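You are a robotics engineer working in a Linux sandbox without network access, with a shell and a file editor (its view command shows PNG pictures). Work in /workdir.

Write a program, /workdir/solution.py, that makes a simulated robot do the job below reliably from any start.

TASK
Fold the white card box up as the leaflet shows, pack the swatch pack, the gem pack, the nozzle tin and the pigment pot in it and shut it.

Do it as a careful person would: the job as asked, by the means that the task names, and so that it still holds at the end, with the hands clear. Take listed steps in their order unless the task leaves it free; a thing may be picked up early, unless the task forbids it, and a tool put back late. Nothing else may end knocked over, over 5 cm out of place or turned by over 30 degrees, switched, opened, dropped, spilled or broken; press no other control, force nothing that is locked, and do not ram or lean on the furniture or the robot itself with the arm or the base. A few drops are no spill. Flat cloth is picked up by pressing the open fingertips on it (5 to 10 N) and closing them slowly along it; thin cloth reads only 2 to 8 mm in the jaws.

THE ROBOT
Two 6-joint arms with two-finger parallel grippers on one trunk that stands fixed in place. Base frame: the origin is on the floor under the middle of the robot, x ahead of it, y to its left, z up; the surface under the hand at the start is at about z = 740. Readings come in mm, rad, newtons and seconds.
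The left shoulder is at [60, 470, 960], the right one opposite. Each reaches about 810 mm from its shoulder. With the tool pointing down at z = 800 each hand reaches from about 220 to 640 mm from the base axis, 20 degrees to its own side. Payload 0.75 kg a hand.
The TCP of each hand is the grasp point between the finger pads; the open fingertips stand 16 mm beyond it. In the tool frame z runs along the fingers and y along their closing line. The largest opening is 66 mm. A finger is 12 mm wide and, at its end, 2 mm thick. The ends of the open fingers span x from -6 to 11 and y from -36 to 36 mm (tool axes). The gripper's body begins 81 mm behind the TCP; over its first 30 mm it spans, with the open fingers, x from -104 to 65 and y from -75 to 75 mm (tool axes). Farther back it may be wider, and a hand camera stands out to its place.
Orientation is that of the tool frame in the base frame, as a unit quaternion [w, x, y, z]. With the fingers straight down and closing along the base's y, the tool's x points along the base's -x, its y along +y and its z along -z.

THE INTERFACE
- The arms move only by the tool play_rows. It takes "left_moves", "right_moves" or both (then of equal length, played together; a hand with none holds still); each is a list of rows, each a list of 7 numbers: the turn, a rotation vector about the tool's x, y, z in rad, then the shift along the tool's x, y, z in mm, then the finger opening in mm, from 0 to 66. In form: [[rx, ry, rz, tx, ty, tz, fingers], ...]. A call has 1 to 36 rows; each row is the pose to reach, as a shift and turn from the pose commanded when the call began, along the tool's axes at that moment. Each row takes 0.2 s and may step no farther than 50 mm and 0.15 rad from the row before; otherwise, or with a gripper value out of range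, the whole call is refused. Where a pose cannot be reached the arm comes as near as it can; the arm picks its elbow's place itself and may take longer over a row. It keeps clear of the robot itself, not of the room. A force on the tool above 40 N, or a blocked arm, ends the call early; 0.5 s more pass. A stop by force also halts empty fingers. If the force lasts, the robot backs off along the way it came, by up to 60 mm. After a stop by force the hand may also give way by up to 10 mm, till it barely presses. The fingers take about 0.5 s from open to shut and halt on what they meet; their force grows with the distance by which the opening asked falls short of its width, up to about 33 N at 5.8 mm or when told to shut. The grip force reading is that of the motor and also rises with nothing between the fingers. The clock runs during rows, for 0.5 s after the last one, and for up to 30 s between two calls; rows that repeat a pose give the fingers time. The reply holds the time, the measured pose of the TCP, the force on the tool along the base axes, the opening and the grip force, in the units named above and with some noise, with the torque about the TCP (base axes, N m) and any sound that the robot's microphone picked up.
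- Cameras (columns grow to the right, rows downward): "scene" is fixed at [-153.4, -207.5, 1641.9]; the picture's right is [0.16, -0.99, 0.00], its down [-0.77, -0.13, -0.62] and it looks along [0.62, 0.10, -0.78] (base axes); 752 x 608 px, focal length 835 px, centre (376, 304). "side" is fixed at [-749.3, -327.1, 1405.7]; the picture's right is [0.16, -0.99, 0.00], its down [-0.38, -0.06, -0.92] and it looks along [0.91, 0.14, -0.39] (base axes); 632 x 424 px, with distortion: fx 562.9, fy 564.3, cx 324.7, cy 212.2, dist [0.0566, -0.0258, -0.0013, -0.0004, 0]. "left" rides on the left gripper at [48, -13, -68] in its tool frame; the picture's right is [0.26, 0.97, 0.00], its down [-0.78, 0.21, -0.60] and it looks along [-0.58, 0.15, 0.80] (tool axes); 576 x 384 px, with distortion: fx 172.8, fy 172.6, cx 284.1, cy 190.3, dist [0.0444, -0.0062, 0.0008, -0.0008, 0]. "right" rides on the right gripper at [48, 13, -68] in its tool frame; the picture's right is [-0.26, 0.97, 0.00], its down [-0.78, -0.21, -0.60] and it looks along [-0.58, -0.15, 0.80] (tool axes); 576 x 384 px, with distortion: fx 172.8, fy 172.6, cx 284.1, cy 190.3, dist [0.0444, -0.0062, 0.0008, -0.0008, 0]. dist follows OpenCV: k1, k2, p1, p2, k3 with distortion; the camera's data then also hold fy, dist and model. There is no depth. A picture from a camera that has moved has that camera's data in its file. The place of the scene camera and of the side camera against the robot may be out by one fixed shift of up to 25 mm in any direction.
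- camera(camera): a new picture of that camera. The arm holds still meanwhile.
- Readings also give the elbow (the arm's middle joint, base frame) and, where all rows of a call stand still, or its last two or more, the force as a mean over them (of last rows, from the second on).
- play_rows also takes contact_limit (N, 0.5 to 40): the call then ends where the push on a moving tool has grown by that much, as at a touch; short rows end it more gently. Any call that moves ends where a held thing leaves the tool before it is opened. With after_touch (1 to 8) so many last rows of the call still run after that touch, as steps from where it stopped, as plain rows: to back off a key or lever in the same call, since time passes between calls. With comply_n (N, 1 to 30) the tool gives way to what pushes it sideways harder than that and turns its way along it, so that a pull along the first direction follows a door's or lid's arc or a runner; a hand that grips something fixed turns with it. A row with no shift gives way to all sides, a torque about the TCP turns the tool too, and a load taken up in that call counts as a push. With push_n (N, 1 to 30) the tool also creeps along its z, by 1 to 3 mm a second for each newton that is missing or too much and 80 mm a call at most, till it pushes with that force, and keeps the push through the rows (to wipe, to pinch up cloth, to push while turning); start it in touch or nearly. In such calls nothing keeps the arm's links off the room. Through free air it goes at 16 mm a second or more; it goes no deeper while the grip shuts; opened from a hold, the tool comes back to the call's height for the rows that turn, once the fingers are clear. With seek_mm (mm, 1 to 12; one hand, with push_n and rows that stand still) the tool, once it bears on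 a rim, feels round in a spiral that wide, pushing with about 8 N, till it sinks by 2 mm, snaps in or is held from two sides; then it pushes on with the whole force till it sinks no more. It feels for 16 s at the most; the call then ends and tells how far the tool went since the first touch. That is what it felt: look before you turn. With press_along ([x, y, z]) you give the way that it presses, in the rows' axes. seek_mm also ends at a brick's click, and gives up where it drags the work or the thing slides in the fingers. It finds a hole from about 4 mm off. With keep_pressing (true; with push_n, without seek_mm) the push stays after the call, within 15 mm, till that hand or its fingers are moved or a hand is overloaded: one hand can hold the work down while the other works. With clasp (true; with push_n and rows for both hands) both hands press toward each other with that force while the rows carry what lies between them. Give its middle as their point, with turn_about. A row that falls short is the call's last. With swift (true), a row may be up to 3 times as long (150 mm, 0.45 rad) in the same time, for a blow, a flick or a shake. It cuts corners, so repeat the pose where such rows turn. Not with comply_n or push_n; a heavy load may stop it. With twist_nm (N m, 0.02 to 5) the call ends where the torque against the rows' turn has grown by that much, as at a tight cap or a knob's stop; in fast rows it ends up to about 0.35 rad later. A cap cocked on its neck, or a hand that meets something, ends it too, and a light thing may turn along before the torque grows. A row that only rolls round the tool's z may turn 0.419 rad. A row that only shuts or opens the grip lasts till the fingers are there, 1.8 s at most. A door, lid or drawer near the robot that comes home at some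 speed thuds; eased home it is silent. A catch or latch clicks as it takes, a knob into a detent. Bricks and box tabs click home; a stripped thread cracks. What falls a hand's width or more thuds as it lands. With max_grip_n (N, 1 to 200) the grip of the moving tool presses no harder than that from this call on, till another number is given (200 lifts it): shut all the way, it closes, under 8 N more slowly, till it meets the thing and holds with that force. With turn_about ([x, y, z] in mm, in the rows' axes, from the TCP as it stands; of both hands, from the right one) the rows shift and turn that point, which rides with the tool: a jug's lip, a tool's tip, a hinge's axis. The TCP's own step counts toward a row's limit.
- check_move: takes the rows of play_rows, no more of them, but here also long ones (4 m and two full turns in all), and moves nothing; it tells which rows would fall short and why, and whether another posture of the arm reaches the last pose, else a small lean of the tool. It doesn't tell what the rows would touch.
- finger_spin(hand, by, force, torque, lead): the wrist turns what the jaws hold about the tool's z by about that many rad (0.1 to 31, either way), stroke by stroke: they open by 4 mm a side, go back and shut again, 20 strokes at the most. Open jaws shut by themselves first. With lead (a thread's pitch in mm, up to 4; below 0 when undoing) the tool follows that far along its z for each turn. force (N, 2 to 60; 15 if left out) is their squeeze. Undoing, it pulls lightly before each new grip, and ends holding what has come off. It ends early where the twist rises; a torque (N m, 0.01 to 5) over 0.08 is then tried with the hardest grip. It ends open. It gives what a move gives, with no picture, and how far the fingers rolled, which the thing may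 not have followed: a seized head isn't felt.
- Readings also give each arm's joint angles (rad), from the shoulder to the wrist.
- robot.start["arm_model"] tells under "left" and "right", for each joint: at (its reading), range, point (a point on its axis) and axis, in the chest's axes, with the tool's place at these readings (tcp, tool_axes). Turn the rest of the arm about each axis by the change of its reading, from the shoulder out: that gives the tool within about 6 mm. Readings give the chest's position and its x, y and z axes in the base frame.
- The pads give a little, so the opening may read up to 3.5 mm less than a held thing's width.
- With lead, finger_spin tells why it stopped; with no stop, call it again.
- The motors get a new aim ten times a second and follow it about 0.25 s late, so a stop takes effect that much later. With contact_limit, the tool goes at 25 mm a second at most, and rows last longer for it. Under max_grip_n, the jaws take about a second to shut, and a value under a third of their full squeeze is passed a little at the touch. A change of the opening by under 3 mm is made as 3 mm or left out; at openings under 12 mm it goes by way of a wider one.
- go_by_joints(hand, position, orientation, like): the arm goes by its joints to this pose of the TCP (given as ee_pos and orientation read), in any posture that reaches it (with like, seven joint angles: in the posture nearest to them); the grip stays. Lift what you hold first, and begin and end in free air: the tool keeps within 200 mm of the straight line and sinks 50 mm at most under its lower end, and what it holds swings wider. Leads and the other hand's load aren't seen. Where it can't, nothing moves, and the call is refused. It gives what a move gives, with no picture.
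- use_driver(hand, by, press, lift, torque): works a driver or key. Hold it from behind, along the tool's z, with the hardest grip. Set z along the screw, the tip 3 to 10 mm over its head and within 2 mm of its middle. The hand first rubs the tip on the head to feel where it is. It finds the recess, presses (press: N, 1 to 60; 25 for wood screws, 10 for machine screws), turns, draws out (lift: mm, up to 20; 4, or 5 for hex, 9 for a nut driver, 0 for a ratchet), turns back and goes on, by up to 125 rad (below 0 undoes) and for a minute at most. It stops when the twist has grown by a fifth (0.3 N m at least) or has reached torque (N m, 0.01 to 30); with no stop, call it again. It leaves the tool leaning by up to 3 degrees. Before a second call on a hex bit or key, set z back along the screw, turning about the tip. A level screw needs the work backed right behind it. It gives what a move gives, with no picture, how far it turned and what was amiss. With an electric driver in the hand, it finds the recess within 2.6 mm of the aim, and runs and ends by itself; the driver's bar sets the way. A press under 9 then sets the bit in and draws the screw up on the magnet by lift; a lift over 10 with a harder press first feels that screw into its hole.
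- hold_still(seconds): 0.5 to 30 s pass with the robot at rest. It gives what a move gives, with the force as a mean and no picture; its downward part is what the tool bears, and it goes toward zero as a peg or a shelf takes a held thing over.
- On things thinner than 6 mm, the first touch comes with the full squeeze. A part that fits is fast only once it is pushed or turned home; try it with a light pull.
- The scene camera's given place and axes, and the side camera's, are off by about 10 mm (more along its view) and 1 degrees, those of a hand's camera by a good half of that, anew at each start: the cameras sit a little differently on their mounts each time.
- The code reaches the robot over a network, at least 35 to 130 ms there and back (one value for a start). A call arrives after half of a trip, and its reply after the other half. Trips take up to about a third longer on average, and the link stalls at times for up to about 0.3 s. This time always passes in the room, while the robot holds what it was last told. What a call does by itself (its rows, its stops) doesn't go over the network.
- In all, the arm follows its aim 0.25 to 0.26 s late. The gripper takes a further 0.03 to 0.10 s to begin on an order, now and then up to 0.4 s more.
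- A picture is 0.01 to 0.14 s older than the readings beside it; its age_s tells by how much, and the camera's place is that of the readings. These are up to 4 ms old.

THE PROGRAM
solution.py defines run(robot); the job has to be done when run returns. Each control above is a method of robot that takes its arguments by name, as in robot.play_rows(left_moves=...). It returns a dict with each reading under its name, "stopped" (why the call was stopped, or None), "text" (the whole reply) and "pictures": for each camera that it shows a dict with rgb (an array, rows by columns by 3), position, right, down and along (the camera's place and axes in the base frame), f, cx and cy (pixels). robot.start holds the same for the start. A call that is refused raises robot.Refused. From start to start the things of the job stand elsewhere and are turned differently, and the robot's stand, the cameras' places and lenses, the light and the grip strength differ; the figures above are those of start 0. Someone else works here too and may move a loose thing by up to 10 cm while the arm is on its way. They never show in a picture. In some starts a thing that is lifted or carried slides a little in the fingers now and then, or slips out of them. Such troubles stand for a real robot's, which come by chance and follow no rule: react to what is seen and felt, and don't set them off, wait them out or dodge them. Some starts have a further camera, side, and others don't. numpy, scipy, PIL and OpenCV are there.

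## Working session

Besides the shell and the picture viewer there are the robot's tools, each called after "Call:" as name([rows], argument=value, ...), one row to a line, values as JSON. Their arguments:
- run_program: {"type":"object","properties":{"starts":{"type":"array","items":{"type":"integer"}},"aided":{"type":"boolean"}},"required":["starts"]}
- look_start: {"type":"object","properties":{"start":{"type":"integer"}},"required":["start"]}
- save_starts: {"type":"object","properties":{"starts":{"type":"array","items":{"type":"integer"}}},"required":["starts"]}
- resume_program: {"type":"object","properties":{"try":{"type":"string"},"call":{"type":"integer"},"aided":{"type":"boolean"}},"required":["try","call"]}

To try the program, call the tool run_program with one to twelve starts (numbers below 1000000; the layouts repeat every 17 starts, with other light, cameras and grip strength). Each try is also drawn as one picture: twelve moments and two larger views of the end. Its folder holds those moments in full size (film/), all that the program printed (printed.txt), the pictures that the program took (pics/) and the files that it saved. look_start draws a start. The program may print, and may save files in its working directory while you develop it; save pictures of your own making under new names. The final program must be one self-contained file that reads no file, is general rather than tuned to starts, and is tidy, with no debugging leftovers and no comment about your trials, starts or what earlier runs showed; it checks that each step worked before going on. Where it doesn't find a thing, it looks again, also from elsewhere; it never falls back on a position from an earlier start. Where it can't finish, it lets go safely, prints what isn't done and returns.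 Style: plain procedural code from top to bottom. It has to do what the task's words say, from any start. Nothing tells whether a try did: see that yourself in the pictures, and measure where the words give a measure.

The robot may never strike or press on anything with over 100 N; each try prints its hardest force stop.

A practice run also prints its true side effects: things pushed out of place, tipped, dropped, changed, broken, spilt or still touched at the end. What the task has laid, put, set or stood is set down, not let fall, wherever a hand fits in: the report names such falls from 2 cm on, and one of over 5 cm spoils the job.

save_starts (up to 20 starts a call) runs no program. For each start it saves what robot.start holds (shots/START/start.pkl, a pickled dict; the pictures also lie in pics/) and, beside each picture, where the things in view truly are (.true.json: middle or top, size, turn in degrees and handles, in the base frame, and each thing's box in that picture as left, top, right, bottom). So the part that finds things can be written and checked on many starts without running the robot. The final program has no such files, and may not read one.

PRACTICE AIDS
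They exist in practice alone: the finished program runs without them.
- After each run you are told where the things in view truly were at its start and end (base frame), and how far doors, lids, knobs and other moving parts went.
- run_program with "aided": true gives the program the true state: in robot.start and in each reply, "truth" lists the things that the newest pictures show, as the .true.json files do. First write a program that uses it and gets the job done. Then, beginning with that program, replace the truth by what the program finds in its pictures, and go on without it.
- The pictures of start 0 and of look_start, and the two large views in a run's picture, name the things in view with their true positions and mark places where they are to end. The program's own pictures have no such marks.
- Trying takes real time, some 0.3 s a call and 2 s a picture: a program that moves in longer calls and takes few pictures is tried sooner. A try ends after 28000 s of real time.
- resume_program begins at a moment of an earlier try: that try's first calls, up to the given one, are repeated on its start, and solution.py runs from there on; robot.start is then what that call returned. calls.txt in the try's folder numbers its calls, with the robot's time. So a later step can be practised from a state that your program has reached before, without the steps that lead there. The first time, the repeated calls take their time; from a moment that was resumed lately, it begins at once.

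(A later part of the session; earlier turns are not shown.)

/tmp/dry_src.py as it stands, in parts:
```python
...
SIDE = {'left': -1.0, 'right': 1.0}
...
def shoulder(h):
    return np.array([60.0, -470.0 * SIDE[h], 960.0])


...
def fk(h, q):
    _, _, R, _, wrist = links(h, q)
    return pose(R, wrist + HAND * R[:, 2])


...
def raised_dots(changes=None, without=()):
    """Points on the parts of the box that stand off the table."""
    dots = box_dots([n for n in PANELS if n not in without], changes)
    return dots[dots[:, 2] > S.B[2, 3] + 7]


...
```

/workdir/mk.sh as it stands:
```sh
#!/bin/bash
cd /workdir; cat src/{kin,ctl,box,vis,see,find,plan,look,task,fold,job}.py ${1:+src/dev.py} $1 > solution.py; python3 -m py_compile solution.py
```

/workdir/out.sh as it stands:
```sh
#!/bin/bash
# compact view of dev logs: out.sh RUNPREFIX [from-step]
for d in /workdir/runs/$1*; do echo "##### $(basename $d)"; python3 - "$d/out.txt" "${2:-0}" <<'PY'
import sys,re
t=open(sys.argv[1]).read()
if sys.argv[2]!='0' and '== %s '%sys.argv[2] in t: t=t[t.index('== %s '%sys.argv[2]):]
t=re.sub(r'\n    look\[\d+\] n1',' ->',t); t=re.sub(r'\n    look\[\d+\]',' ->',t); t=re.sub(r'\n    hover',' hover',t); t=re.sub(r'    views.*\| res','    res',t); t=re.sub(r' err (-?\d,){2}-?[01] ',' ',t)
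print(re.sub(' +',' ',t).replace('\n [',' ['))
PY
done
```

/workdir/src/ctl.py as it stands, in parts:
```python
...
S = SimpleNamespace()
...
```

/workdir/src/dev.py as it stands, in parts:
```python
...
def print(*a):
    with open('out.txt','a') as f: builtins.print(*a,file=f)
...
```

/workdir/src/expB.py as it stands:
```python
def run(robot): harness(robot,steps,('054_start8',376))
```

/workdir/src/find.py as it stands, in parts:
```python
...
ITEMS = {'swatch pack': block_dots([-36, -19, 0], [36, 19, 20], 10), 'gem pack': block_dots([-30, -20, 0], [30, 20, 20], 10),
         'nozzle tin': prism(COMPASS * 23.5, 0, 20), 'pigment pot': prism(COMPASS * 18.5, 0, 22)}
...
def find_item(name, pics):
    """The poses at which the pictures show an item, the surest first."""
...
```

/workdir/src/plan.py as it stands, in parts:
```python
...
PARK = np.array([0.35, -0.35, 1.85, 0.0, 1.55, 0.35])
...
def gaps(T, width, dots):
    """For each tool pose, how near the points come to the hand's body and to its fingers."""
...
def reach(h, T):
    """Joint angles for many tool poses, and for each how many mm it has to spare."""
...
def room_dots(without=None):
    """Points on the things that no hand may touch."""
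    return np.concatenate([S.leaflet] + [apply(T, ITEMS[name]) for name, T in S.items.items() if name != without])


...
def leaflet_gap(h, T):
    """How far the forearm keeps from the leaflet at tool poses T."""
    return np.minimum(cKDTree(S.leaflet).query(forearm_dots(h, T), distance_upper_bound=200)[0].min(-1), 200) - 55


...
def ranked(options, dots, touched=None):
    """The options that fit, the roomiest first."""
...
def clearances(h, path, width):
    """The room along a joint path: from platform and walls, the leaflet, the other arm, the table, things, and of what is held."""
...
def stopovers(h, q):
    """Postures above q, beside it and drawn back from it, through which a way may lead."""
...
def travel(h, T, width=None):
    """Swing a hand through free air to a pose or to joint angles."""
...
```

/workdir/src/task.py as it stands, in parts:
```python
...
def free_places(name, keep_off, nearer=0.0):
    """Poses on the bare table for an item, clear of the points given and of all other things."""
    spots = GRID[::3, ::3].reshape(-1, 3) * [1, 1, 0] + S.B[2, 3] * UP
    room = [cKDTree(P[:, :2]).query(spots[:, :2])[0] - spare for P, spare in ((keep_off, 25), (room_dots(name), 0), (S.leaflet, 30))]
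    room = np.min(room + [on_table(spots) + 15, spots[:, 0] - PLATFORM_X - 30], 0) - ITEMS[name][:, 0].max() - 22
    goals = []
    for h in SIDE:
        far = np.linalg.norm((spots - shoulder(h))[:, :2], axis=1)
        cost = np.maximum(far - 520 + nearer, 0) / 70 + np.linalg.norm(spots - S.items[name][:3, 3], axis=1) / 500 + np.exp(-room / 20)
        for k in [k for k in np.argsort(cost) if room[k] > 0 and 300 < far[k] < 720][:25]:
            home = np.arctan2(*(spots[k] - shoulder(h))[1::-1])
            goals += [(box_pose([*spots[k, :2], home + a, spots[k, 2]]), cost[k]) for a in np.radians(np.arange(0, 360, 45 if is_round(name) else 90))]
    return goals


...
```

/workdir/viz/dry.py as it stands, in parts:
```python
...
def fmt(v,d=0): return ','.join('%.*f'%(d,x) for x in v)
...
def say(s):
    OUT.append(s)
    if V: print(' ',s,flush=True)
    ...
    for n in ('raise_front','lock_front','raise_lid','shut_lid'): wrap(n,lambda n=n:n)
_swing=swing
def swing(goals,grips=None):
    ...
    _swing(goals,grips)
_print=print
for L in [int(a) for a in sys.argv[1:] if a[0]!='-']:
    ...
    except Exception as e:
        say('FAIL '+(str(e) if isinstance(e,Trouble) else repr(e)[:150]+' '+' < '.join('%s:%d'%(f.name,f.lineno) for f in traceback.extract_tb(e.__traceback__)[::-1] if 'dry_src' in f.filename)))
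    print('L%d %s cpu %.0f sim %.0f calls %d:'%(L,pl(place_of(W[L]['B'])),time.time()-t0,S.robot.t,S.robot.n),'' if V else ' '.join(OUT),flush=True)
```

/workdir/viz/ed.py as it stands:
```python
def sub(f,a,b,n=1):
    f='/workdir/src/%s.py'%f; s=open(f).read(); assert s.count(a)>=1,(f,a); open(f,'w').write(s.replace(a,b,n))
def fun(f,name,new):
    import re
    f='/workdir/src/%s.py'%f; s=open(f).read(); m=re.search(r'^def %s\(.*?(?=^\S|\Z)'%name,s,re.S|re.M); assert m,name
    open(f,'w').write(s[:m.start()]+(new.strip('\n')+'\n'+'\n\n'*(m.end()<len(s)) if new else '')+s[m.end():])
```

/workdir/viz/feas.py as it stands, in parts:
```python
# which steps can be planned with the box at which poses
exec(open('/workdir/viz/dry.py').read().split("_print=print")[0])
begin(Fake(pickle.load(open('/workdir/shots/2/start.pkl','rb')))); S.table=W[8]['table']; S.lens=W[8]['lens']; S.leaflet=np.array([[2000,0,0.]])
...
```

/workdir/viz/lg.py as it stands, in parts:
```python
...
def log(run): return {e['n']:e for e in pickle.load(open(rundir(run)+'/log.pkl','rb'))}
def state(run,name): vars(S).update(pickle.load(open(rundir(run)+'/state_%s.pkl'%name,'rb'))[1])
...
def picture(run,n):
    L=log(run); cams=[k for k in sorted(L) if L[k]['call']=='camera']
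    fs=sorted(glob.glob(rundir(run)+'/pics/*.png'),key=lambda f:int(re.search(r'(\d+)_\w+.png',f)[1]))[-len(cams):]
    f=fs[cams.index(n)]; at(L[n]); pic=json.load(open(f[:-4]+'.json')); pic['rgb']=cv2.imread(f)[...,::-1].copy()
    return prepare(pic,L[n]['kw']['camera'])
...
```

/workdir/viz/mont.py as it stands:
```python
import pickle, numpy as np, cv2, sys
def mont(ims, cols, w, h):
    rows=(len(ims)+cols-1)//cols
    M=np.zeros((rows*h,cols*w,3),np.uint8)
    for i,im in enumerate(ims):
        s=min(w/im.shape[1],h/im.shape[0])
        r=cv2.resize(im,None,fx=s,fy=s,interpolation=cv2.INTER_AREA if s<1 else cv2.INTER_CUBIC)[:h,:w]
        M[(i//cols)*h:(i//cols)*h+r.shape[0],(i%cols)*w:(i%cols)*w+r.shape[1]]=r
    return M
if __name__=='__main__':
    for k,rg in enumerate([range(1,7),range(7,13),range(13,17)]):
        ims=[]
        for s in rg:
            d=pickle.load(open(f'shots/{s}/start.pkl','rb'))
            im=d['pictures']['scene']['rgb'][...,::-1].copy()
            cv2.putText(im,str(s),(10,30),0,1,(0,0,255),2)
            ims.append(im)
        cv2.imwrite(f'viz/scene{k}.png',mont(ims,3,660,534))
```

```bash
cd /workdir && python3 - <<'E'
s=open('viz/dry.py').read()
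i=s.index('_swing=swing'); j=s.index('_print=print')
s=s[:i]+'''_route=route
def route(h,ends,width):
    stops,lack=_route(h,ends,width)
    if sys._getframe(1).f_code.co_name=='travel' and lack.max()>3: say('!travel(%s,%s)'%(sys._getframe(2).f_code.co_name,fmt(lack)))
    return stops,lack
'''+s[j:]
s=s.replace('isinstance(e,Trouble)','isinstance(e,(Trouble,Stuck))')
open('viz/dry.py','w').write(s)
E
cat >> /tmp/t1.py <<'E'
o=ranked(options,np.concatenate([raised_dots(), room_dots(name)]))[0]; q=reach(h,o.T[0])[0]
for st in stopovers(h,q)+[q]:
    T=fk(h,st+S.arm[h].off)[None]; print(fmt(T[0,:3,3]),fmt(clearances(h,[st],49)[:2,0]),fmt(gaps(T,np.array([49]),S.leaflet).min(0)),fmt(leaflet_gap(h,T)),'|',fmt(clearances(h,np.linspace(q,st,20),49).min(1)),'|',fmt(clearances(h,np.linspace(PARK,st,40),49).min(1)))
print(S.leaflet[np.argsort(S.leaflet[:,1])[:3]],len(S.leaflet))
E
python3 /tmp/t1.py | tail -27
```

```text
0.66 20 [106.9  42.9  31.9  36.1] [-1.1  0.6  1.7  0.4  1.  -2. ] [[ 41.9  15.1 877.5  33.1  40.1]] [0. 0. 0. 0. 0.] 3 0.2s
311,-824,826 51,22 47 67 | 51,22,877,37,47 | 50,-41,582,62,-16
288,-791,826 43,-16 9 59 | 43,-16,837,37,9 | 43,-45,582,62,-20
253,-742,826 28,-33 -8 62 | 24,-33,777,37,-8 | 28,-43,582,62,-18
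213,-685,826 -0,-10 15 93 | -0,-43,707,37,-18 | -0,-28,582,62,-3
311,-824,860 51,11 36 80 | 50,11,877,37,36 | 51,-39,582,97,-14
288,-791,860 62,-16 9 69 | 49,-16,837,37,9 | 62,-40,582,97,-15
253,-742,861 40,-41 -16 72 | 39,-45,777,37,-20 | 40,-41,582,97,-16
213,-685,860 10,3 28 106 | 10,-42,707,37,-17 | 10,-16,582,97,9
311,-824,920 51,11 36 114 | 47,11,877,37,36 | 51,-31,582,157,-6
288,-791,920 82,-20 5 104 | 51,-24,837,37,1 | 82,-32,582,157,-7
253,-742,920 70,-15 10 106 | 51,-44,777,37,-19 | 70,-24,582,157,1
213,-685,921 70,29 54 134 | 47,-43,707,37,-18 | 70,2,582,157,27
311,-824,851 51,11 36 75 | 50,11,877,37,36 | 51,-42,582,87,-17
311,-824,910 51,11 36 107 | 47,11,877,37,36 | 51,-33,582,147,-8
368,-783,851 39,-8 17 27 | 39,-8,877,37,17 | 39,-40,582,87,-15
254,-864,850 31,17 42 133 | 31,16,877,37,41 | 31,-35,582,87,-10
368,-783,951 39,-12 13 105 | 35,-12,877,37,13 | 39,-33,582,187,-8
254,-864,950 31,17 42 145 | 31,17,877,37,42 | 31,-23,582,187,2
216,-698,1085 109,128 153 145 | 51,-0,781,37,25 | 109,59,582,317,84
216,-698,1085 109,108 133 145 | 51,-19,690,37,6 | 109,56,582,317,81
276,-641,1085 109,64 89 145 | 51,-31,608,37,-6 | 109,64,569,317,89
142,-734,1085 46,141 166 145 | 42,-6,791,37,19 | 46,55,582,317,80
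311,-824,800 51,24 49 62 | 51,24,877,37,49 | 49,-42,582,37,-17
[[ 364.  -707.7 1008.6]
 [ 359.5 -699.9  770.2]
 [ 359.5 -699.9  800.2]] 396
```

```bash
cd /workdir && python3 - <<'E'
exec(open('/workdir/viz/ed.py').read())
sub('task','''    goals = []
    for h in SIDE:
        far = np.linalg.norm((spots - shoulder(h))[:, :2], axis=1)
        cost = np.maximum(far - 520 + nearer, 0) / 70 + np.linalg.norm(spots - S.items[name][:3, 3], axis=1) / 500 + np.exp(-room / 20)
''','''    goals, trip = [], np.linalg.norm(spots - S.items[name][:3, 3], axis=1) / 500 + np.maximum(np.abs(spots[:, 1]) - 500, 0) / 150
    for h in SIDE:
        far = np.linalg.norm((spots - shoulder(h))[:, :2], axis=1)
        cost = np.maximum(far - 520 + nearer, 0) / 70 + trip + np.exp(-room / 20)
''')
E
./mk.sh src/expB.py; (for l in "12 0" "4 14"; do python3 viz/dry.py $l & done; wait) > /tmp/dry.txt 2>&1 &
sleep 1; echo started
```

```text
started
```

Call:
resume_program(try="054_start8", call=376, aided=true)

```text
start 8: the program ran to its end; ended at 1384 s after 330 calls; force stops 1, the hardest at 45 N; side effects: none; picture: runs/058_start8/film.png
truly, at the start (base frame, mm): white card box middle [451.0, -26.0, 741.0], turned -178.0 degrees; swatch pack middle [340.0, 253.0, 750.0], turned -175.0 degrees; white card box inside top [451.0, -28.0, 743.0], turned -178.0 degrees; gem pack middle [545.0, 210.0, 750.0], turned -103.0 degrees; nozzle tin middle [527.0, 305.0, 750.0], turned 120.0 degrees; pigment pot middle [620.0, 288.0, 751.0], turned -149.0 degrees; white card box right side middle [338.0, -31.0, 741.0], turned to -0.0 degrees (shut 90.0, open 0.0); white card box right back ear middle [343.0, -133.0, 741.0], turned to 0.0 degrees (shut 90.0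, open 0.0); white card box right front ear middle [334.0, 72.0, 741.0], turned to -0.0 degrees (shut 90.0, open 0.0); white card box back wall middle [456.0, -129.0, 741.0], turned to -0.0 degrees (shut 90.0, open 0.0); white card box front wall middle [447.0, 77.0, 741.0], turned to -0.0 degrees (shut 90.0, open 0.0); white card box wall top middle [446.0, 107.0, 741.0], turned to -0.0 degrees (shut 90.0, open 0.0); white card box inner wall middle [445.0, 137.0, 741.0], turned to -0.0 degrees (shut 90.0, open 0.0); white card box right lid wing middle [358.0, -234.0, 741.0], turned to 0.0 degrees (shut 90.0, open 0.0); white card box left side middle [564.0, -21.0, 741.0], turned to -0.0 degrees (shut 90.0, open 0.0); white card box lid middle [460.0, -227.0, 741.0], turned to 0.0 degrees (shut 90.0, open 0.0)
truly, at the end (base frame, mm): white card box middle [422.0, -9.0, 741.0], turned 178.0 degrees; swatch pack middle [389.0, -28.0, 753.0], turned -92.0 degrees; white card box inside top [422.0, -11.0, 743.0], turned 178.0 degrees; gem pack middle [454.0, -40.0, 753.0], turned -93.0 degrees; pigment pot middle [390.0, 29.0, 754.0], turned -64.0 degrees; white card box wall top middle [425.0, 64.0, 795.0], turned to 83.6 degrees (shut 90.0, open 0.0); white card box lid flap middle [425.0, 56.0, 786.0], turned to 91.0 degrees (shut 90.0, open 0.0); white card box front wall middle [425.0, 68.0, 768.0], turned to 89.5 degrees (shut 90.0, open 0.0); white card box inner wall middle [425.0, 61.0, 769.0], turned to 95.6 degrees (shut 90.0, open 0.0); white card box right front ear middle [368.0, 67.0, 769.0], turned to 89.6 degrees (shut 90.0, open 0.0); white card box left front ear middle [483.0, 62.0, 769.0], turned to 89.6 degrees (shut 90.0, open 0.0); white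 card box lid middle [422.0, -17.0, 801.0], turned to 87.4 degrees (shut 90.0, open 0.0); white card box right lid wing middle [340.0, -8.0, 781.0], turned to 89.1 degrees (shut 90.0, open 0.0); white card box left lid wing middle [504.0, -15.0, 781.0], turned to 91.2 degrees (shut 90.0, open 0.0); white card box right side middle [335.0, -6.0, 768.0], turned to 88.9 degrees (shut 90.0, open 0.0); white card box left side middle [509.0, -12.0, 768.0], turned to 89.0 degrees (shut 90.0, open 0.0)
truly, parts that move: white card box right side turns from 90 (shut) to 0 (open) degrees: -0 at the start, -0 to 89 on the way, 88.9 at the end; white card box right back ear turns from 90 (shut) to 0 (open) degrees: 0 at the start, 0 to 90.1 on the way, 89.4 at the end; white card box right front ear turns from 90 (shut) to 0 (open) degrees: -0 at the start, -0 to 93.5 on the way, 89.6 at the end; white card box back wall turns from 90 (shut) to 0 (open) degrees: -0 at the start, -0.6 to 90.5 on the way, 87.2 at the end; white card box front wall turns from 90 (shut) to 0 (open) degrees: -0 at the start, -0 to 90.9 on the way, 89.5 at the end; white card box wall top turns from 90 (shut) to 0 (open) degrees: -0 at the start, -0 to 85.2 on the way, 83.6 at the end; white card box inner wall turns from 90 (shut) to 0 (open) degrees: -0 at the start, -0 to 124.5 on the way, 95.6 at the end; white card box right lid wing turns from 90 (shut) to 0 (open) degrees: 0 at the start, 0 to 155.5 on the way, 89.1 at the end
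ox:1860 < steps:1953 < harness:1972
== fail call 706 t 1384
```

```bash
cd /workdir && ./out.sh 058 | cut -c1-2500 | head -40; cat /tmp/dry.txt
```

```text
##### 058_start8
from ('054_start8', 376) step 5 [376] lock_front 
 ## 404 heard click, click -> 414,-5,88 S+=89/89 S-=89/89 B+=84/83 B-=94/93 top=86/84 in=93/96
== 5 call 415 t 869 [415] nip_up W+ 3 -> 412,-6,88 W+=63/63 [439] lay_over W+ 162 -> 416,-4,88 W+=89/90 [452] nip_up W- 3 -> 416,-3,88 F-=89/90 fw=90/90 W-=61/61 [477] lay_over W- 162 -> 414,-2,88 W-=92/92 [492] nip_up flap 3 -> 415,-1,88 flap=63/63 [516] raise_lid -> 415,-2,87 bw=22/23
== 6 call 539 t 1107 [539] carry_item swatch pack [542] seek_item swatch pack [542] overview  [558] seek_item swatch pack [558] overview hover l ['-2,-3:0'] to 381,-25,743 -> 414,-2,88  [592] carry_item gem pack hover l ['-2,-5:0'] to 445,-34,743 -> 414,-2,88  [613] carry_item nozzle tin hover l ['-3,-5'] to 447,27,743 -> 414,-2,88  [632] carry_item pigment pot hover l ['-1,-6'] to 384,36,743 -> 414,-2,88 
== 7 call 655 t 1283 [655] shut_lid -> 417,-14,87 F+=89/90 bw=88/nan lid=88/88 W+=77/89 flap=87/91 [694] shut_lid 
 ## 701 stopped in row 11 (left hand): the force on the tool passed its limit at 45 N (the reading
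Trying again: stopped in row 11 (left hand): the force on the tool passed its limit at 45 N (the readings are from after the stop) (hand on the other arm); the commanded pose is now the measured one
 ## 704 stopped in row 3 (left hand): the arm was blocked (hand on the other arm); the commanded p
While letting go: stopped in row 3 (left hand): the arm was blocked (hand on the other arm); the commanded pose is now the measured one
 ## refused 705 go_by_joints it found no way there; nothing moved
FAIL Refused('it found no way there; nothing moved') _answer:54 < call:68 < anchor:227 < travel:1027 < park:1037 < look:1117 < persist:1467 < shut_box:1860 < steps:1953 < harness:1972
== fail call 706 t 1384

L4 304,-179,77 cpu 26 sim 1592 calls 656: |find_ever |centre_bl swa>644,-178 noz>572,206 pig>620,278 slide>412,-25,92 |fold_side slide>402,-40,92 |fold_ears |fold_fron |fold_lid |pack_item swa>box draw gem>614,115 draw gem>524,115 gem>500,134 gem>box noz>box pig>box |shut_box
L12 286,-304,28 cpu 29 sim 1688 calls 694: |find_ever |centre_bl swa>524,278 gem>620,-226 noz>596,206 pig>476,158 slide>356,-119,28 pig>476,206 slide>383,-44,28 pig>620,134 slide>402,5,92 |fold_side |fold_ears |fold_fron |fold_lid |pack_item swa>box gem>box noz>box pig>box |shut_box
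L14 342,-120,79 cpu 26 sim 1551 calls 621: |find_ever |centre_bl gem>308,-658 noz>548,254 pig>596,326 slide>402,5,86 |fold_side |fold_ears |fold_fron |fold_lid |pack_item swa>box gem>box noz>box pig>box |shut_box
L0 376,-154,40 cpu 24 sim 1557 calls 629: |find_ever |centre_bl gem>548,278 noz>596,206 slide>402,5,92 |fold_side |fold_ears |fold_fron |fold_lid |pack_item swa>356,-346 swa>box gem>box noz>box pig>box |shut_box
```

View /workdir/runs/058_start8/film.png

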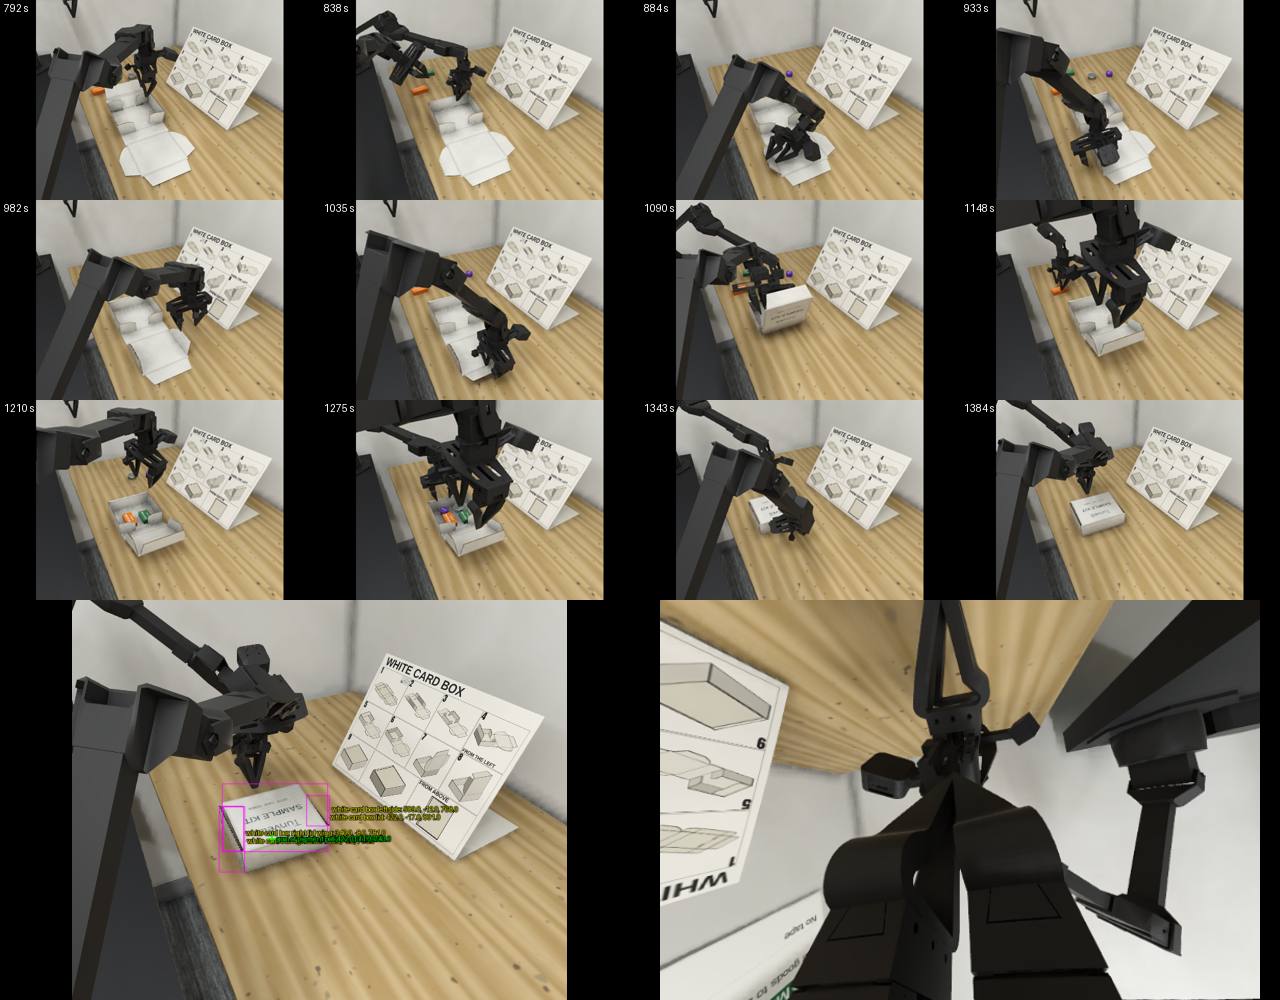

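```bash
cd /workdir; python3 viz/lg.py 058_start8 655 703 | cut -c1-190; tail -3 runs/051_start8/printed.txt | cut -c1-300
```

```text
655 wait<mark<steps<harnes |l 367,120,325 miss -0.1,-1.8,-3.5 F -2,-3,1 w48.0/48 f0 |r -103,-1,224 miss 1.5,-1.2,2.2 F -4,3,-0 w66.0/66 f0 
656 swing<travel<park<shut |r -379,95,326 miss 0.9,-3.0,-2.5 F 1,-4,2 w66.0/66 f0 
657 swing<travel<press<shu |l 75,1,108 miss 0.5,0.8,1.3 F 3,4,1 w0.0/0 f18 |r -380,97,326 miss -0.5,-1.7,-2.9 F 1,-4,1 w66.0/66 f0 
658 camera left
659 move<arrive<press<shut |l 74,0,65 miss 0.1,0.4,0.5 F -0,-2,1 w0.0/0 f18 
660 move<press<shut_lid |l 72,1,57 miss -1.6,0.7,1.3 F 0,-0,3 w0.0/0 f18 
661 lean<press<shut_lid 
662 swing<travel<shut_lid |r -296,2,153 miss 0.5,1.5,1.0 F 0,-1,2 w0.0/0 f18 
663 move<shut_lid<persist |r -122,-2,134 miss -22.6,-1.6,12.6 F -4,4,2 w0.0/0 f18 
664 move<shut_lid<persist |r -99,-1,122 miss -0.5,-1.0,0.5 F -5,3,2 w0.0/0 f18 
665 move<shut_lid<persist |r -38,-2,90 miss -3.0,-2.1,1.4 F -7,3,3 w0.0/0 f17 
666 move<shut_lid<persist |l 45,-0,189 miss -0.5,-0.1,1.1 F 6,6,-2 w47.5/49 f0 |r -34,-1,92 miss 0.7,-1.0,3.1 F -4,2,2 w0.0/0 f17 
667 move<shut_lid<persist |l 51,0,121 miss -1.4,0.1,2.8 F -6,-6,-0 w47.5/49 f0 |r -34,-1,92 miss 1.3,-0.9,2.8 F -2,1,2 w0.0/0 f17 
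668 move<shut_lid<persist |l 52,-1,121 miss -0.4,-0.5,2.5 F -5,-5,1 w47.5/49 f0 |r -91,1,46 miss 1.2,1.5,3.2 F -2,2,3 w50.5/50 f0 
669 move<shut_lid<persist |r -80,-0,45 miss 1.8,-0.5,1.9 F -3,3,2 w50.5/50 f0 
670 shut_lid<persist<shut_ |r -78,1,45 miss 3.4,1.0,1.6 F -2,2,2 w50.5/50 f0 
671 move<shut_lid<persist |l 45,-0,113 miss -2.5,-0.2,3.5 F -3,-4,-0 w41.8/42 f0 |r -78,1,45 miss 3.8,0.7,1.8 F -3,1,2 w50.5/50 f0 
672 shut_lid<persist<shut_ 
673 move<shut_lid<persist |l 42,1,105 miss -2.5,0.9,3.8 F 1,-0,4 w36.5/36 f0 
674 shut_lid<persist<shut_ 
675 move<shut_lid<persist |l 47,1,87 miss -3.2,0.8,5.2 F 1,-2,2 w36.5/35 f1 
676 shut_lid<persist<shut_ 
677 move<shut_lid<persist |l 49,1,78 miss -4.1,0.8,4.6 F 5,3,3 w29.5/30 f1 |r -77,1,45 miss 4.4,0.6,1.5 F -3,2,1 w50.5/50 f0 
678 shut_lid<persist<shut_ |l 49,1,78 miss -4.6,0.9,4.6 F 3,2,2 w29.5/30 f1 |r -78,0,45 miss 4.0,0.1,1.7 F -2,3,2 w50.5/50 f0 
679 move<shut_lid<persist |l 56,0,78 miss -4.0,0.3,2.8 F 2,2,2 w37.0/36 f0 |r -78,-0,45 miss 4.0,-0.3,1.6 F -1,2,2 w50.5/50 f0 
680 shut_lid<persist<shut_ |r -78,0,44 miss 3.1,0.2,1.0 F -1,2,2 w50.5/50 f0 
681 move<shut_lid<persist |l 55,-0,82 miss -2.1,-0.5,2.8 F 5,4,2 w23.8/24 f0 
682 shut_lid<persist<shut_ 
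683 move<shut_lid<persist |l 56,-3,68 miss 3.8,-2.9,1.9 F 11,6,4 w14.8/8 f15 |r -82,-3,43 miss -0.8,-3.3,0.3 F -5,0,1 w50.5/50 f0 
684 shut_lid<persist<shut_ 
685 move<shut_lid<persist |l 55,-5,67 miss 4.3,-5.4,12.5 F 11,4,21 w13.5/4 f25 |r -84,-4,43 miss -2.2,-4.4,-0.3 F -7,1,2 w50.5/50 f0 
686 wait<shut_lid<persist< |r -84,-5,42 miss -2.3,-4.6,-1.0 F -6,1,1 w50.5/50 f0 
687 move<shut_lid<persist |l 53,-6,67 miss 2.2,-6.1,12.3 F 6,1,14 w12.8/4 f25 |r -97,1,68 miss 0.7,0.8,0.0 F 3,-2,-4 w50.5/50 f0 
688 move<lift_off<shut_lid |l 49,-3,69 miss -1.4,-2.9,8.7 F -1,-1,-2 w4.0/4 f0 |r -98,1,68 miss 0.2,1.1,0.1 F 3,-4,-4 w50.5/50 f0 
689 move<lift_off<shut_lid |l 48,-0,146 miss -2.1,-0.3,1.5 F 0,0,-3 w4.0/4 f0 
690 move<lift_off<shut_lid |l 48,-0,147 miss -2.6,-0.4,2.5 F -1,-2,-3 w4.0/4 f0 |r -98,1,74 miss 0.0,0.6,-0.1 F 3,-4,-4 w50.5/50 f0 
691 move<lift_off<shut_lid |l 48,-1,148 miss -2.6,-0.5,3.2 F -0,-1,-2 w4.0/4 f0 |r -98,-1,139 miss 0.3,-1.2,1.0 F -0,1,-2 w50.5/50 f0 
692 swing<travel<park<look |l 47,-1,150 miss -3.3,-0.7,5.6 F -3,-4,-1 w4.0/4 f0 |r -379,95,327 miss 0.9,-3.1,-1.4 F 1,0,-3 w50.5/50 f0 
693 swing<travel<look |l 32,19,225 miss -1.4,-0.5,0.8 F -0,0,-3 w65.8/66 f0 |r -379,95,328 miss 0.3,-3.2,-0.5 F 0,-2,-2 w50.5/50 f0 
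694 camera left
695 swing<travel<press<shu |l 74,1,107 miss -0.2,0.7,1.0 F -1,-1,2 w0.0/0 f18 |r -368,96,329 miss 0.2,-3.1,0.5 F 1,-1,-1 w50.5/50 f0 
696 camera left
697 move<arrive<press<shut |l 74,1,65 miss 0.2,0.6,0.5 F -0,-0,2 w0.0/0 f19 
698 move<press<shut_lid |l 75,2,57 miss 0.6,1.7,1.2 F 2,3,5 w0.0/0 f18 
699 lean<press<shut_lid |l 75,2,56 miss 0.7,1.6,0.8 F 1,3,22 w0.0/0 f19 
700 swing<travel<shut_lid |r 89,-1,204 miss 0.8,-0.9,0.0 F -6,5,-1 w0.0/0 f19 
701 move<shut_lid<persist |l 81,-1,58 miss 7.0,-0.7,2.2 F 0,0,1 w0.0/0 f0 |r 96,-6,188 miss 100.4,-6.3,126.0 F -4,4,-1 w0.0/0 f20 
702 set_grip<let_go<persis |l 81,-1,58 miss -0.1,-0.2,-0.0 F -0,-2,0 w10.0/10 f0 
703 move<lift_off<let_go<p |l 84,-2,62 miss 3.0,-1.0,-2.1 F -2,-4,-9 w10.0/10 f0 |r 97,-7,190 miss 0.3,-0.7,1.6 F -4,2,3 w0.0/0 f20 
  off bw=87.8 lid=94.8 W-=88.1 flap=84.9 box 415 14 742 -174 r -99,2,69 miss -0.9,1.7,1.4 F 2,-4,-3 w50
   l 49,1,145 miss -1.3,0.7,-0.1 F 0,-0,-2 w4
[637]  t=1068: [ 415.   14. -264.] S+=89 B+=89 B-=89 fw=89 top=85 in=93 bw=87 lid=94 W+=89 W-=88 flap=84
```

```bash
cd /workdir && cat src/find.py | sed -n '/^ITEMS/,$p'; grep -n "ITEMS =" -B3 -A8 src/*.py | head -30; cat > /tmp/t2.py <<'E'
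exec(open('/workdir/viz/lg.py').read().split("if __name__")[0])
state('058_start8','6'); L=log('058_start8')
ns=[n for n in L if L[n]['call']=='camera' and 'hover_over' in L[n]['by'][-2]]; print(ns)
ims=[]
for n in ns:
    pic=picture('058_start8',n); print(n,{k:[fmt(T[:3,3]) for T in find_item(k,[pic])] for k in ITEMS}); ims.append(pic['rgb'][...,::-1].copy())
cv2.imwrite('/workdir/viz/a.png',mont(ims,3,480,320))
E
python3 /tmp/t2.py
```

```text
ITEMS = {'swatch pack': block_dots([-36, -19, 0], [36, 19, 20], 10), 'gem pack': block_dots([-30, -20, 0], [30, 20, 20], 10),
         'nozzle tin': prism(COMPASS * 23.5, 0, 20), 'pigment pot': prism(COMPASS * 18.5, 0, 22)}
PATCHES = [('swatch pack', ITEMS['swatch pack'], lambda r, g, b: (g < 0.73 * r) & (b < 0.44 * r) & (r > 70)),
           ('gem pack', ITEMS['gem pack'], lambda r, g, b: (g > 1.05 * r) & (g > 1.2 * b) & (g > 30)),
           ('nozzle tin', prism(COMPASS * 23, 20), lambda r, g, b: (r - b < 0.08 * (r + g + b)) & (abs(2 * g - r - b) < 0.25 * g) & (g > 65)),
           ('nozzle tin', prism(SQUARE * [18.5, 5.5], 20), lambda r, g, b: (b > 1.2 * r) & (g > r) & (b > 1.08 * g) & (b > 50)),
           ('pigment pot', ITEMS['pigment pot'], lambda r, g, b: (b > 1.15 * g) & (r > 1.1 * g) & (b > 40))]


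def from_above(pic, mask):
    return np.nan_to_num(pixels(mask.astype(np.float32), project(pic, camera_pose(pic), GRID)))


def wood_and_white(pics):
    """For each cell of the table's plane, in how many pictures it looks like wood and in how many like white card."""
    wood = sum(from_above(p, (p['warm'] > 0.085) & (p['light'] > 60) & (p['open'] > 0)) for p in pics)
    return wood, sum(from_above(p, (np.abs(p['warm']) < 0.065) & (p['light'] > 105) & (p['open'] > 0)) for p in pics)


def cells(polygons, corner=GRID[0, 0], shape=GRID.shape[:2], grow=0):
    """A mask of the cells that lie in or near any of the polygons."""
    mask = np.zeros(shape, np.float32)
    for P in polygons:
        cv2.fillConvexPoly(mask, cv2.convexHull(np.round(16 * (P[:, 1::-1] - corner[1::-1]) / CELL).astype(np.int32)), 1.0, shift=4)
    return cv2.dilate(mask, np.ones((2 * grow + 1,) * 2))


def shadows(B, angles):
    return [apply(F, PANELS[n].rim) for n, F in frames(B, angles).items()]


def match(evidence, template, count):
    """The distinct poses at which a square template covers the most evidence."""
    n, found, poses = len(template), [], []
    for heading in range(0, 360, 3):
        turned = cv2.warpAffine(template, cv2.getRotationMatrix2D((n // 2, n // 2), heading, 1), (n, n))
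        score = cv2.filter2D(evidence.astype(np.float32), -1, turned, borderType=cv2.BORDER_CONSTANT)
        peaks = np.argwhere((score == cv2.dilate(score, np.ones((15, 15)))) & (score > 0.5 * score.max()))
        found += [(-score[i, j], *GRID[i, j, :2], np.radians(heading), S.B[2, 3]) for i, j in peaks[:20]]
    for x in sorted(found):
        if len(poses) < count and all(np.abs(box_pose(x[1:]) - B)[:2].max(0) @ [200, 0, 0, 1] > 80 for B in poses):
            poses.append(box_pose(x[1:]))
    return poses


def search_box(pics, count):
    """Rough poses that the box may have: white within its outline and wood around it."""
    inside, wider = [cells(shadows(np.eye(4), S.ang), np.full(2, -45 * CELL), (91, 91), grow) for grow in (0, 4)]
    wood, white = wood_and_white(pics)
    return match((white - wood) / np.maximum(white + wood, 1), inside / inside.sum() - 1.3 * (wider - inside) / (wider - inside).sum(), count)


def map_room(pics):
    """The table's edges, the walls that may stand along its far ones, and the leaflet, a board that leans back from its foot."""
    wood, white = wood_and_white(pics)
    box = cells(shadows(S.B, S.ang), grow=2) > 0
    bare = cv2.morphologyEx((wood > np.maximum(white, 0.9)).astype(np.uint8), cv2.MORPH_OPEN, np.ones((3, 3))) > 0
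    _, parts = cv2.connectedComponents((bare | box).astype(np.uint8))
    top = (bare & (parts == parts[box][0])).astype(np.uint8)
    rim = GRID[top > cv2.erode(top, np.ones((3, 3)))]
    sides = [np.array([rz(a + k * np.pi / 2)[:, 0] for k in range(4)]) for a in np.radians(np.arange(0, 90, 1))]
    normals = max(sides, key=lambda N: np.exp((rim @ N.T - np.percentile(rim @ N.T, 99, axis=0)).clip(None, 0) / 12).sum())
    S.table = np.c_[normals, -np.percentile(rim @ normals.T, 97, axis=0)]
    S.walls = np.array([e - [0, 0, 0, 30] for e in S.table if max(e @ np.r_[shoulder(h), 1] for h in SIDE) < -90]).reshape(-1, 4)
    template = np.zeros((71, 71), np.float32)
    template[30:43, 3:68] = -1
    template[35:43, 9:62] = 1
    poses = match((on_table(GRID) > 12) * (wood < 0.5) * (white > 0.9) * ~box, template, 12)
    L = max(poses, key=lambda L: unit(L[:3, 3] - S.B[:3, 3]) @ L[:3, 0] > 0.3)
    board = [(d, w, max(1.42 * d, 0)) for d in np.arange(-6, 190, 13) for w in np.arange(-220, 221, 22)]
    S.leaflet = apply(L, board + [(d, w, z) for d in range(60, 181, 30) for w in (-220, 220) for z in range(0, int(1.4 * d), 30)])


def on_table(P):
    """How far within the table's edges points lie."""
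    return -(P @ S.table[:, :3].T + S.table[:, 3]).max(-1)


def fit_patch(pic, patch, shape):
    """The pose of a shape on the table that covers a patch of a picture, and its doubt in mm (None where it does not fit)."""
    C, spots = camera_pose(pic), np.argwhere(patch)[:, ::-1] + 0.5
    extent = (spots @ COMPASS.T).max(0) + 0.3
    size = np.mean(extent + np.roll(extent, 12))
    start = GRID.reshape(-1, 3)[np.linalg.norm(project(pic, C, GRID + 15 * UP) - spots.mean(0), axis=-1).argmin()]

    def miss(x):
        return (project(pic, C, apply(box_pose([*x[:3], S.B[2, 3]]), shape)) @ COMPASS.T).max(0) + x[3] - extent
    fits = [solve(miss, x, x, [100, 100, 0.5, 3], 1.0, 6) for x in [np.r_[start[:2], a, 0] for a in (0, 0.8, 1.6, 2.4)]]
    x, _, r = min(fits, key=lambda fit: np.abs(fit[2]).mean())
    if np.abs(r).mean() < 0.5 + 0.02 * size and abs(x[3]) < 1.3 + 0.035 * size and on_table(np.r_[x[:2], 0]) > -20:
        return (np.abs(r).mean() + 0.3 * abs(x[3]) + 0.5) * np.linalg.norm(start - C[:3, 3]) / pic['f'], box_pose([*x[:3], S.B[2, 3]])


def find_item(name, pics):
    """The poses at which the pictures show an item, the surest first."""
    found = []
    for pic in pics:
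        clear = np.maximum(pic['open'], pic['colour'].std(2) > 0.15 * pic['colour'].mean(2))
        for shape, colour in [p[1:] for p in PATCHES if p[0] == name]:
            mask = cv2.morphologyEx(colour(*np.moveaxis(pic['colour'], 2, 0)).astype(np.uint8), cv2.MORPH_CLOSE, np.ones((3, 3)))
            count, parts, stats, _ = cv2.connectedComponentsWithStats(mask)
            whole = [k for k in range(1, count) if 25 < stats[k, 4] < 30000 and clear[parts == k].mean() > 0.8]
            found += [fit_patch(pic, parts == k, shape) for k in sorted(whole, key=lambda k: -stats[k, 4])[:6]]
    return [B for _, B in sorted(filter(None, found), key=lambda f: f[0])]


def find_blank(pics):
    """Find the flat blank in the pictures and keep those that show it as views for the calibration."""
    tried = []
    for B in search_box(pics, 6):
        fits = [see_flat(pic, B) for pic in pics]
        tried.append((sum(max(f.agree - 0.55 * f.count, 0) for f in fits), B, fits))
        if sum(f.agree > max(0.75 * f.count, 250) for f in fits) > 1:
            break
    score, S.B, fits = max(tried, key=lambda t: t[0])
    if score < 40:
        raise Trouble('the flat box is not to be seen')
    S.places, S.views = [place_of(S.B)], []
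    keep_views(fits)


def keep_views(fits):
    for f in fits:
        f.place = len(S.places) - 1
        S.views += [f] * bool(f.agree > max(70, 0.55 * f.count))
    return calibrate()
src/find.py-11-    return np.array([[x, y, z] for z in heights for x, y in outline])
src/find.py-12-
src/find.py-13-
src/find.py:14:ITEMS = {'swatch pack': block_dots([-36, -19, 0], [36, 19, 20], 10), 'gem pack': block_dots([-30, -20, 0], [30, 20, 20], 10),
src/find.py-15-         'nozzle tin': prism(COMPASS * 23.5, 0, 20), 'pigment pot': prism(COMPASS * 18.5, 0, 22)}
src/find.py-16-PATCHES = [('swatch pack', ITEMS['swatch pack'], lambda r, g, b: (g < 0.73 * r) & (b < 0.44 * r) & (r > 70)),
src/find.py-17-           ('gem pack', ITEMS['gem pack'], lambda r, g, b: (g > 1.05 * r) & (g > 1.2 * b) & (g > 30)),
src/find.py-18-           ('nozzle tin', prism(COMPASS * 23, 20), lambda r, g, b: (r - b < 0.08 * (r + g + b)) & (abs(2 * g - r - b) < 0.25 * g) & (g > 65)),
src/find.py-19-           ('nozzle tin', prism(SQUARE * [18.5, 5.5], 20), lambda r, g, b: (b > 1.2 * r) & (g > r) & (b > 1.08 * g) & (b > 50)),
src/find.py-20-           ('pigment pot', ITEMS['pigment pot'], lambda r, g, b: (b > 1.15 * g) & (r > 1.1 * g) & (b > 40))]
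src/find.py-21-
src/find.py-22-
[542, 558, 574, 595, 616, 635]
542 {'swatch pack': [], 'gem pack': [], 'nozzle tin': ['523,299,740', '526,300,740'], 'pigment pot': ['620,282,740']}
558 {'swatch pack': [], 'gem pack': [], 'nozzle tin': ['525,300,740'], 'pigment pot': ['619,282,740']}
574 {'swatch pack': ['338,250,740'], 'gem pack': [], 'nozzle tin': ['523,299,740', '525,300,740'], 'pigment pot': ['620,282,740']}
595 {'swatch pack': [], 'gem pack': ['426,398,740'], 'nozzle tin': ['526,301,740'], 'pigment pot': ['618,280,740']}
616 {'swatch pack': [], 'gem pack': [], 'nozzle tin': ['524,300,740', '525,300,740'], 'pigment pot': ['618,282,740']}
635 {'swatch pack': [], 'gem pack': [], 'nozzle tin': [], 'pigment pot': ['619,282,740']}
```

View /workdir/viz/a.png

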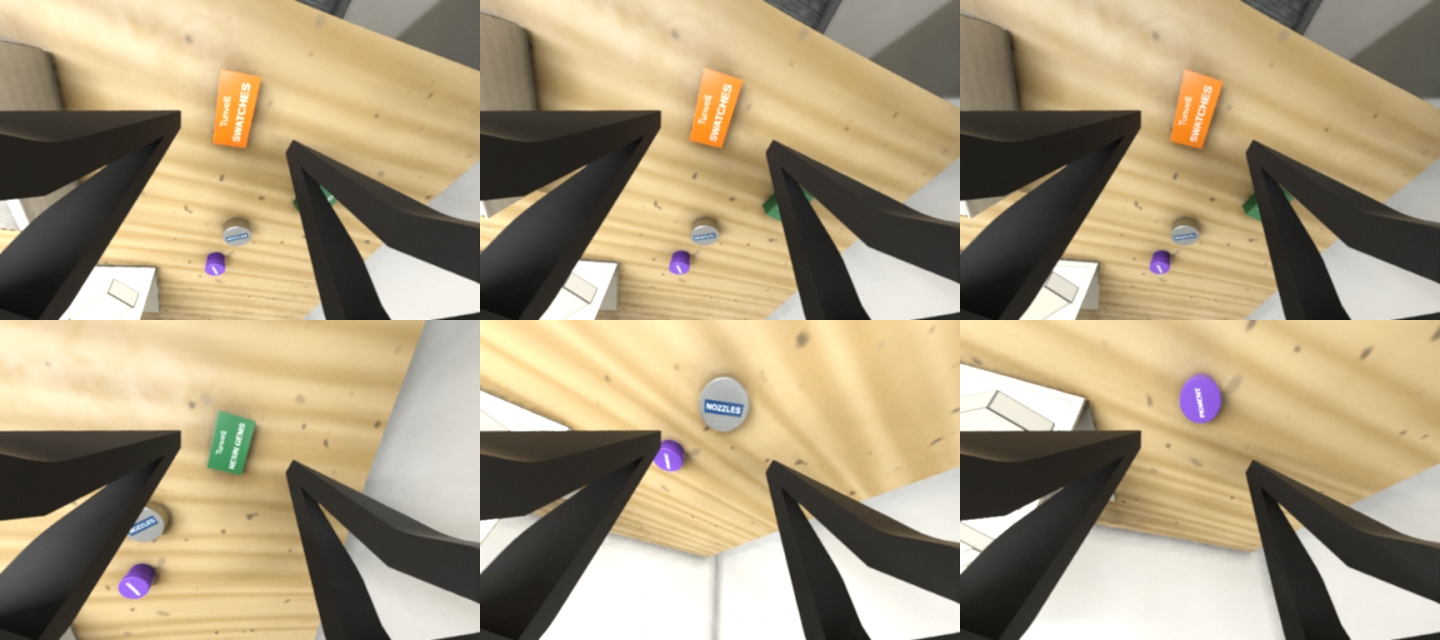

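```bash
cd /workdir && cat >> /tmp/t2.py <<'E'
pic=picture('058_start8',542); a=pic['colour']
for y,x in ((90,270),(90,300),(100,272),(120,266),(170,265),(170,285),(80,270),(185,275),(190,280),(130,320),(130,250)): c=a[y,x]; print((y,x),c,'g/r %.2f b/r %.2f'%(c[1]/c[0],c[2]/c[0]))
E
python3 /tmp/t2.py | tail -11; cat viz/tfind.py | head -40
```

```text
(90, 270) [255.  208.7 145.6] g/r 0.82 b/r 0.57
(90, 300) [241.5 171.5  97.4] g/r 0.71 b/r 0.40
(100, 272) [254.6 190.8 111.1] g/r 0.75 b/r 0.44
(120, 266) [251.9 180.1  86.6] g/r 0.71 b/r 0.34
(170, 265) [254.3 141.7  34.4] g/r 0.56 b/r 0.14
(170, 285) [253.  167.5  97.1] g/r 0.66 b/r 0.38
(80, 270) [215.4 184.  141.1] g/r 0.85 b/r 0.66
(185, 275) [194.5 168.5 119.9] g/r 0.87 b/r 0.62
(190, 280) [204.2 177.2 128.9] g/r 0.87 b/r 0.63
(130, 320) [210.5 182.5 134.8] g/r 0.87 b/r 0.64
(130, 250) [215.7 185.6 140.2] g/r 0.86 b/r 0.65
import sys; sys.path.insert(0,'/workdir/viz')
exec(open('/workdir/viz/top.py').read().split("if __name__")[0])
exec(open('/workdir/viz/tsee.py').read().split("if __name__")[0])
def draw(n):
    im=top(n); 
    for e,c in [(e,(0,255,255)) for e in S.table]+[(e,(0,0,255)) for e in S.walls]:
        p=-e[3]*e[:3]; t=np.cross(UP,e[:3]); cv2.line(im,tuple(map(int,px(p-1500*t))),tuple(map(int,px(p+1500*t))),c,1)
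    for p in px(S.around['leaflet']): cv2.circle(im,tuple(map(int,p)),1,(255,0,255),-1)
    return im
ims=[]; WORLD={}
for n in map(int,sys.argv[1:]):
    st=pickle.load(open('/workdir/shots/%d/start.pkl'%n,'rb')); T=truths(n)
    use=[load(f,e) for f,e in pictures('052_start%d'%n)] if glob.glob('/workdir/runs/052_start%d'%n) else []
    use=[p for k,p in enumerate(use) if k%3<2]
    begin(SimpleNamespace(start=st)); S.ang=dict(FLAT); S.around={}; S.B=box_pose([0,0,0,740])
    use+=[prepare(dict(st['pictures'][c]),c) for c in SIDE]; t=time.time()
    S.mounts={h:fit_mount(h,[p for p in use if p['cam']==h]) for h in SIDE}
    for h in SIDE: S.arm[h].mount=MOUNT[h]@dpose(S.mounts[h][0])
    b=T['white card box']; x=np.array([*b['centre'][:2],np.radians(b['yaw']-90),740.])
    def err(B): d=place_of(B)-x; d[2]=(d[2]+np.pi)%(2*np.pi)-np.pi; return fmt(d[:3]*[1,1,57.3])
    find_blank(use); map_room(use); out=''
    for k in ITEMS:
        f=find_item(k,use)
        out+=' |'+k[:3]+' '+' '.join(fmt(B[:2,3]-T[k]['centre'][:2])+(':%d'%((np.degrees(place_of(B)[2])-T[k]['yaw']+90)%180-90) if 'pack' in k else '') for B in f[:2] if k in T)+' n%d bad%d'%(len(f),sum(np.linalg.norm(B[:2,3]-T[k]['centre'][:2])>40 for B in f if k in T))
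    print(n,'%.0fs'%(time.time()-t),err(S.B),len(S.views),out)
    ims.append(draw(n))
cv2.imwrite('/workdir/viz/a.png',mont(ims,4,420,285))
```

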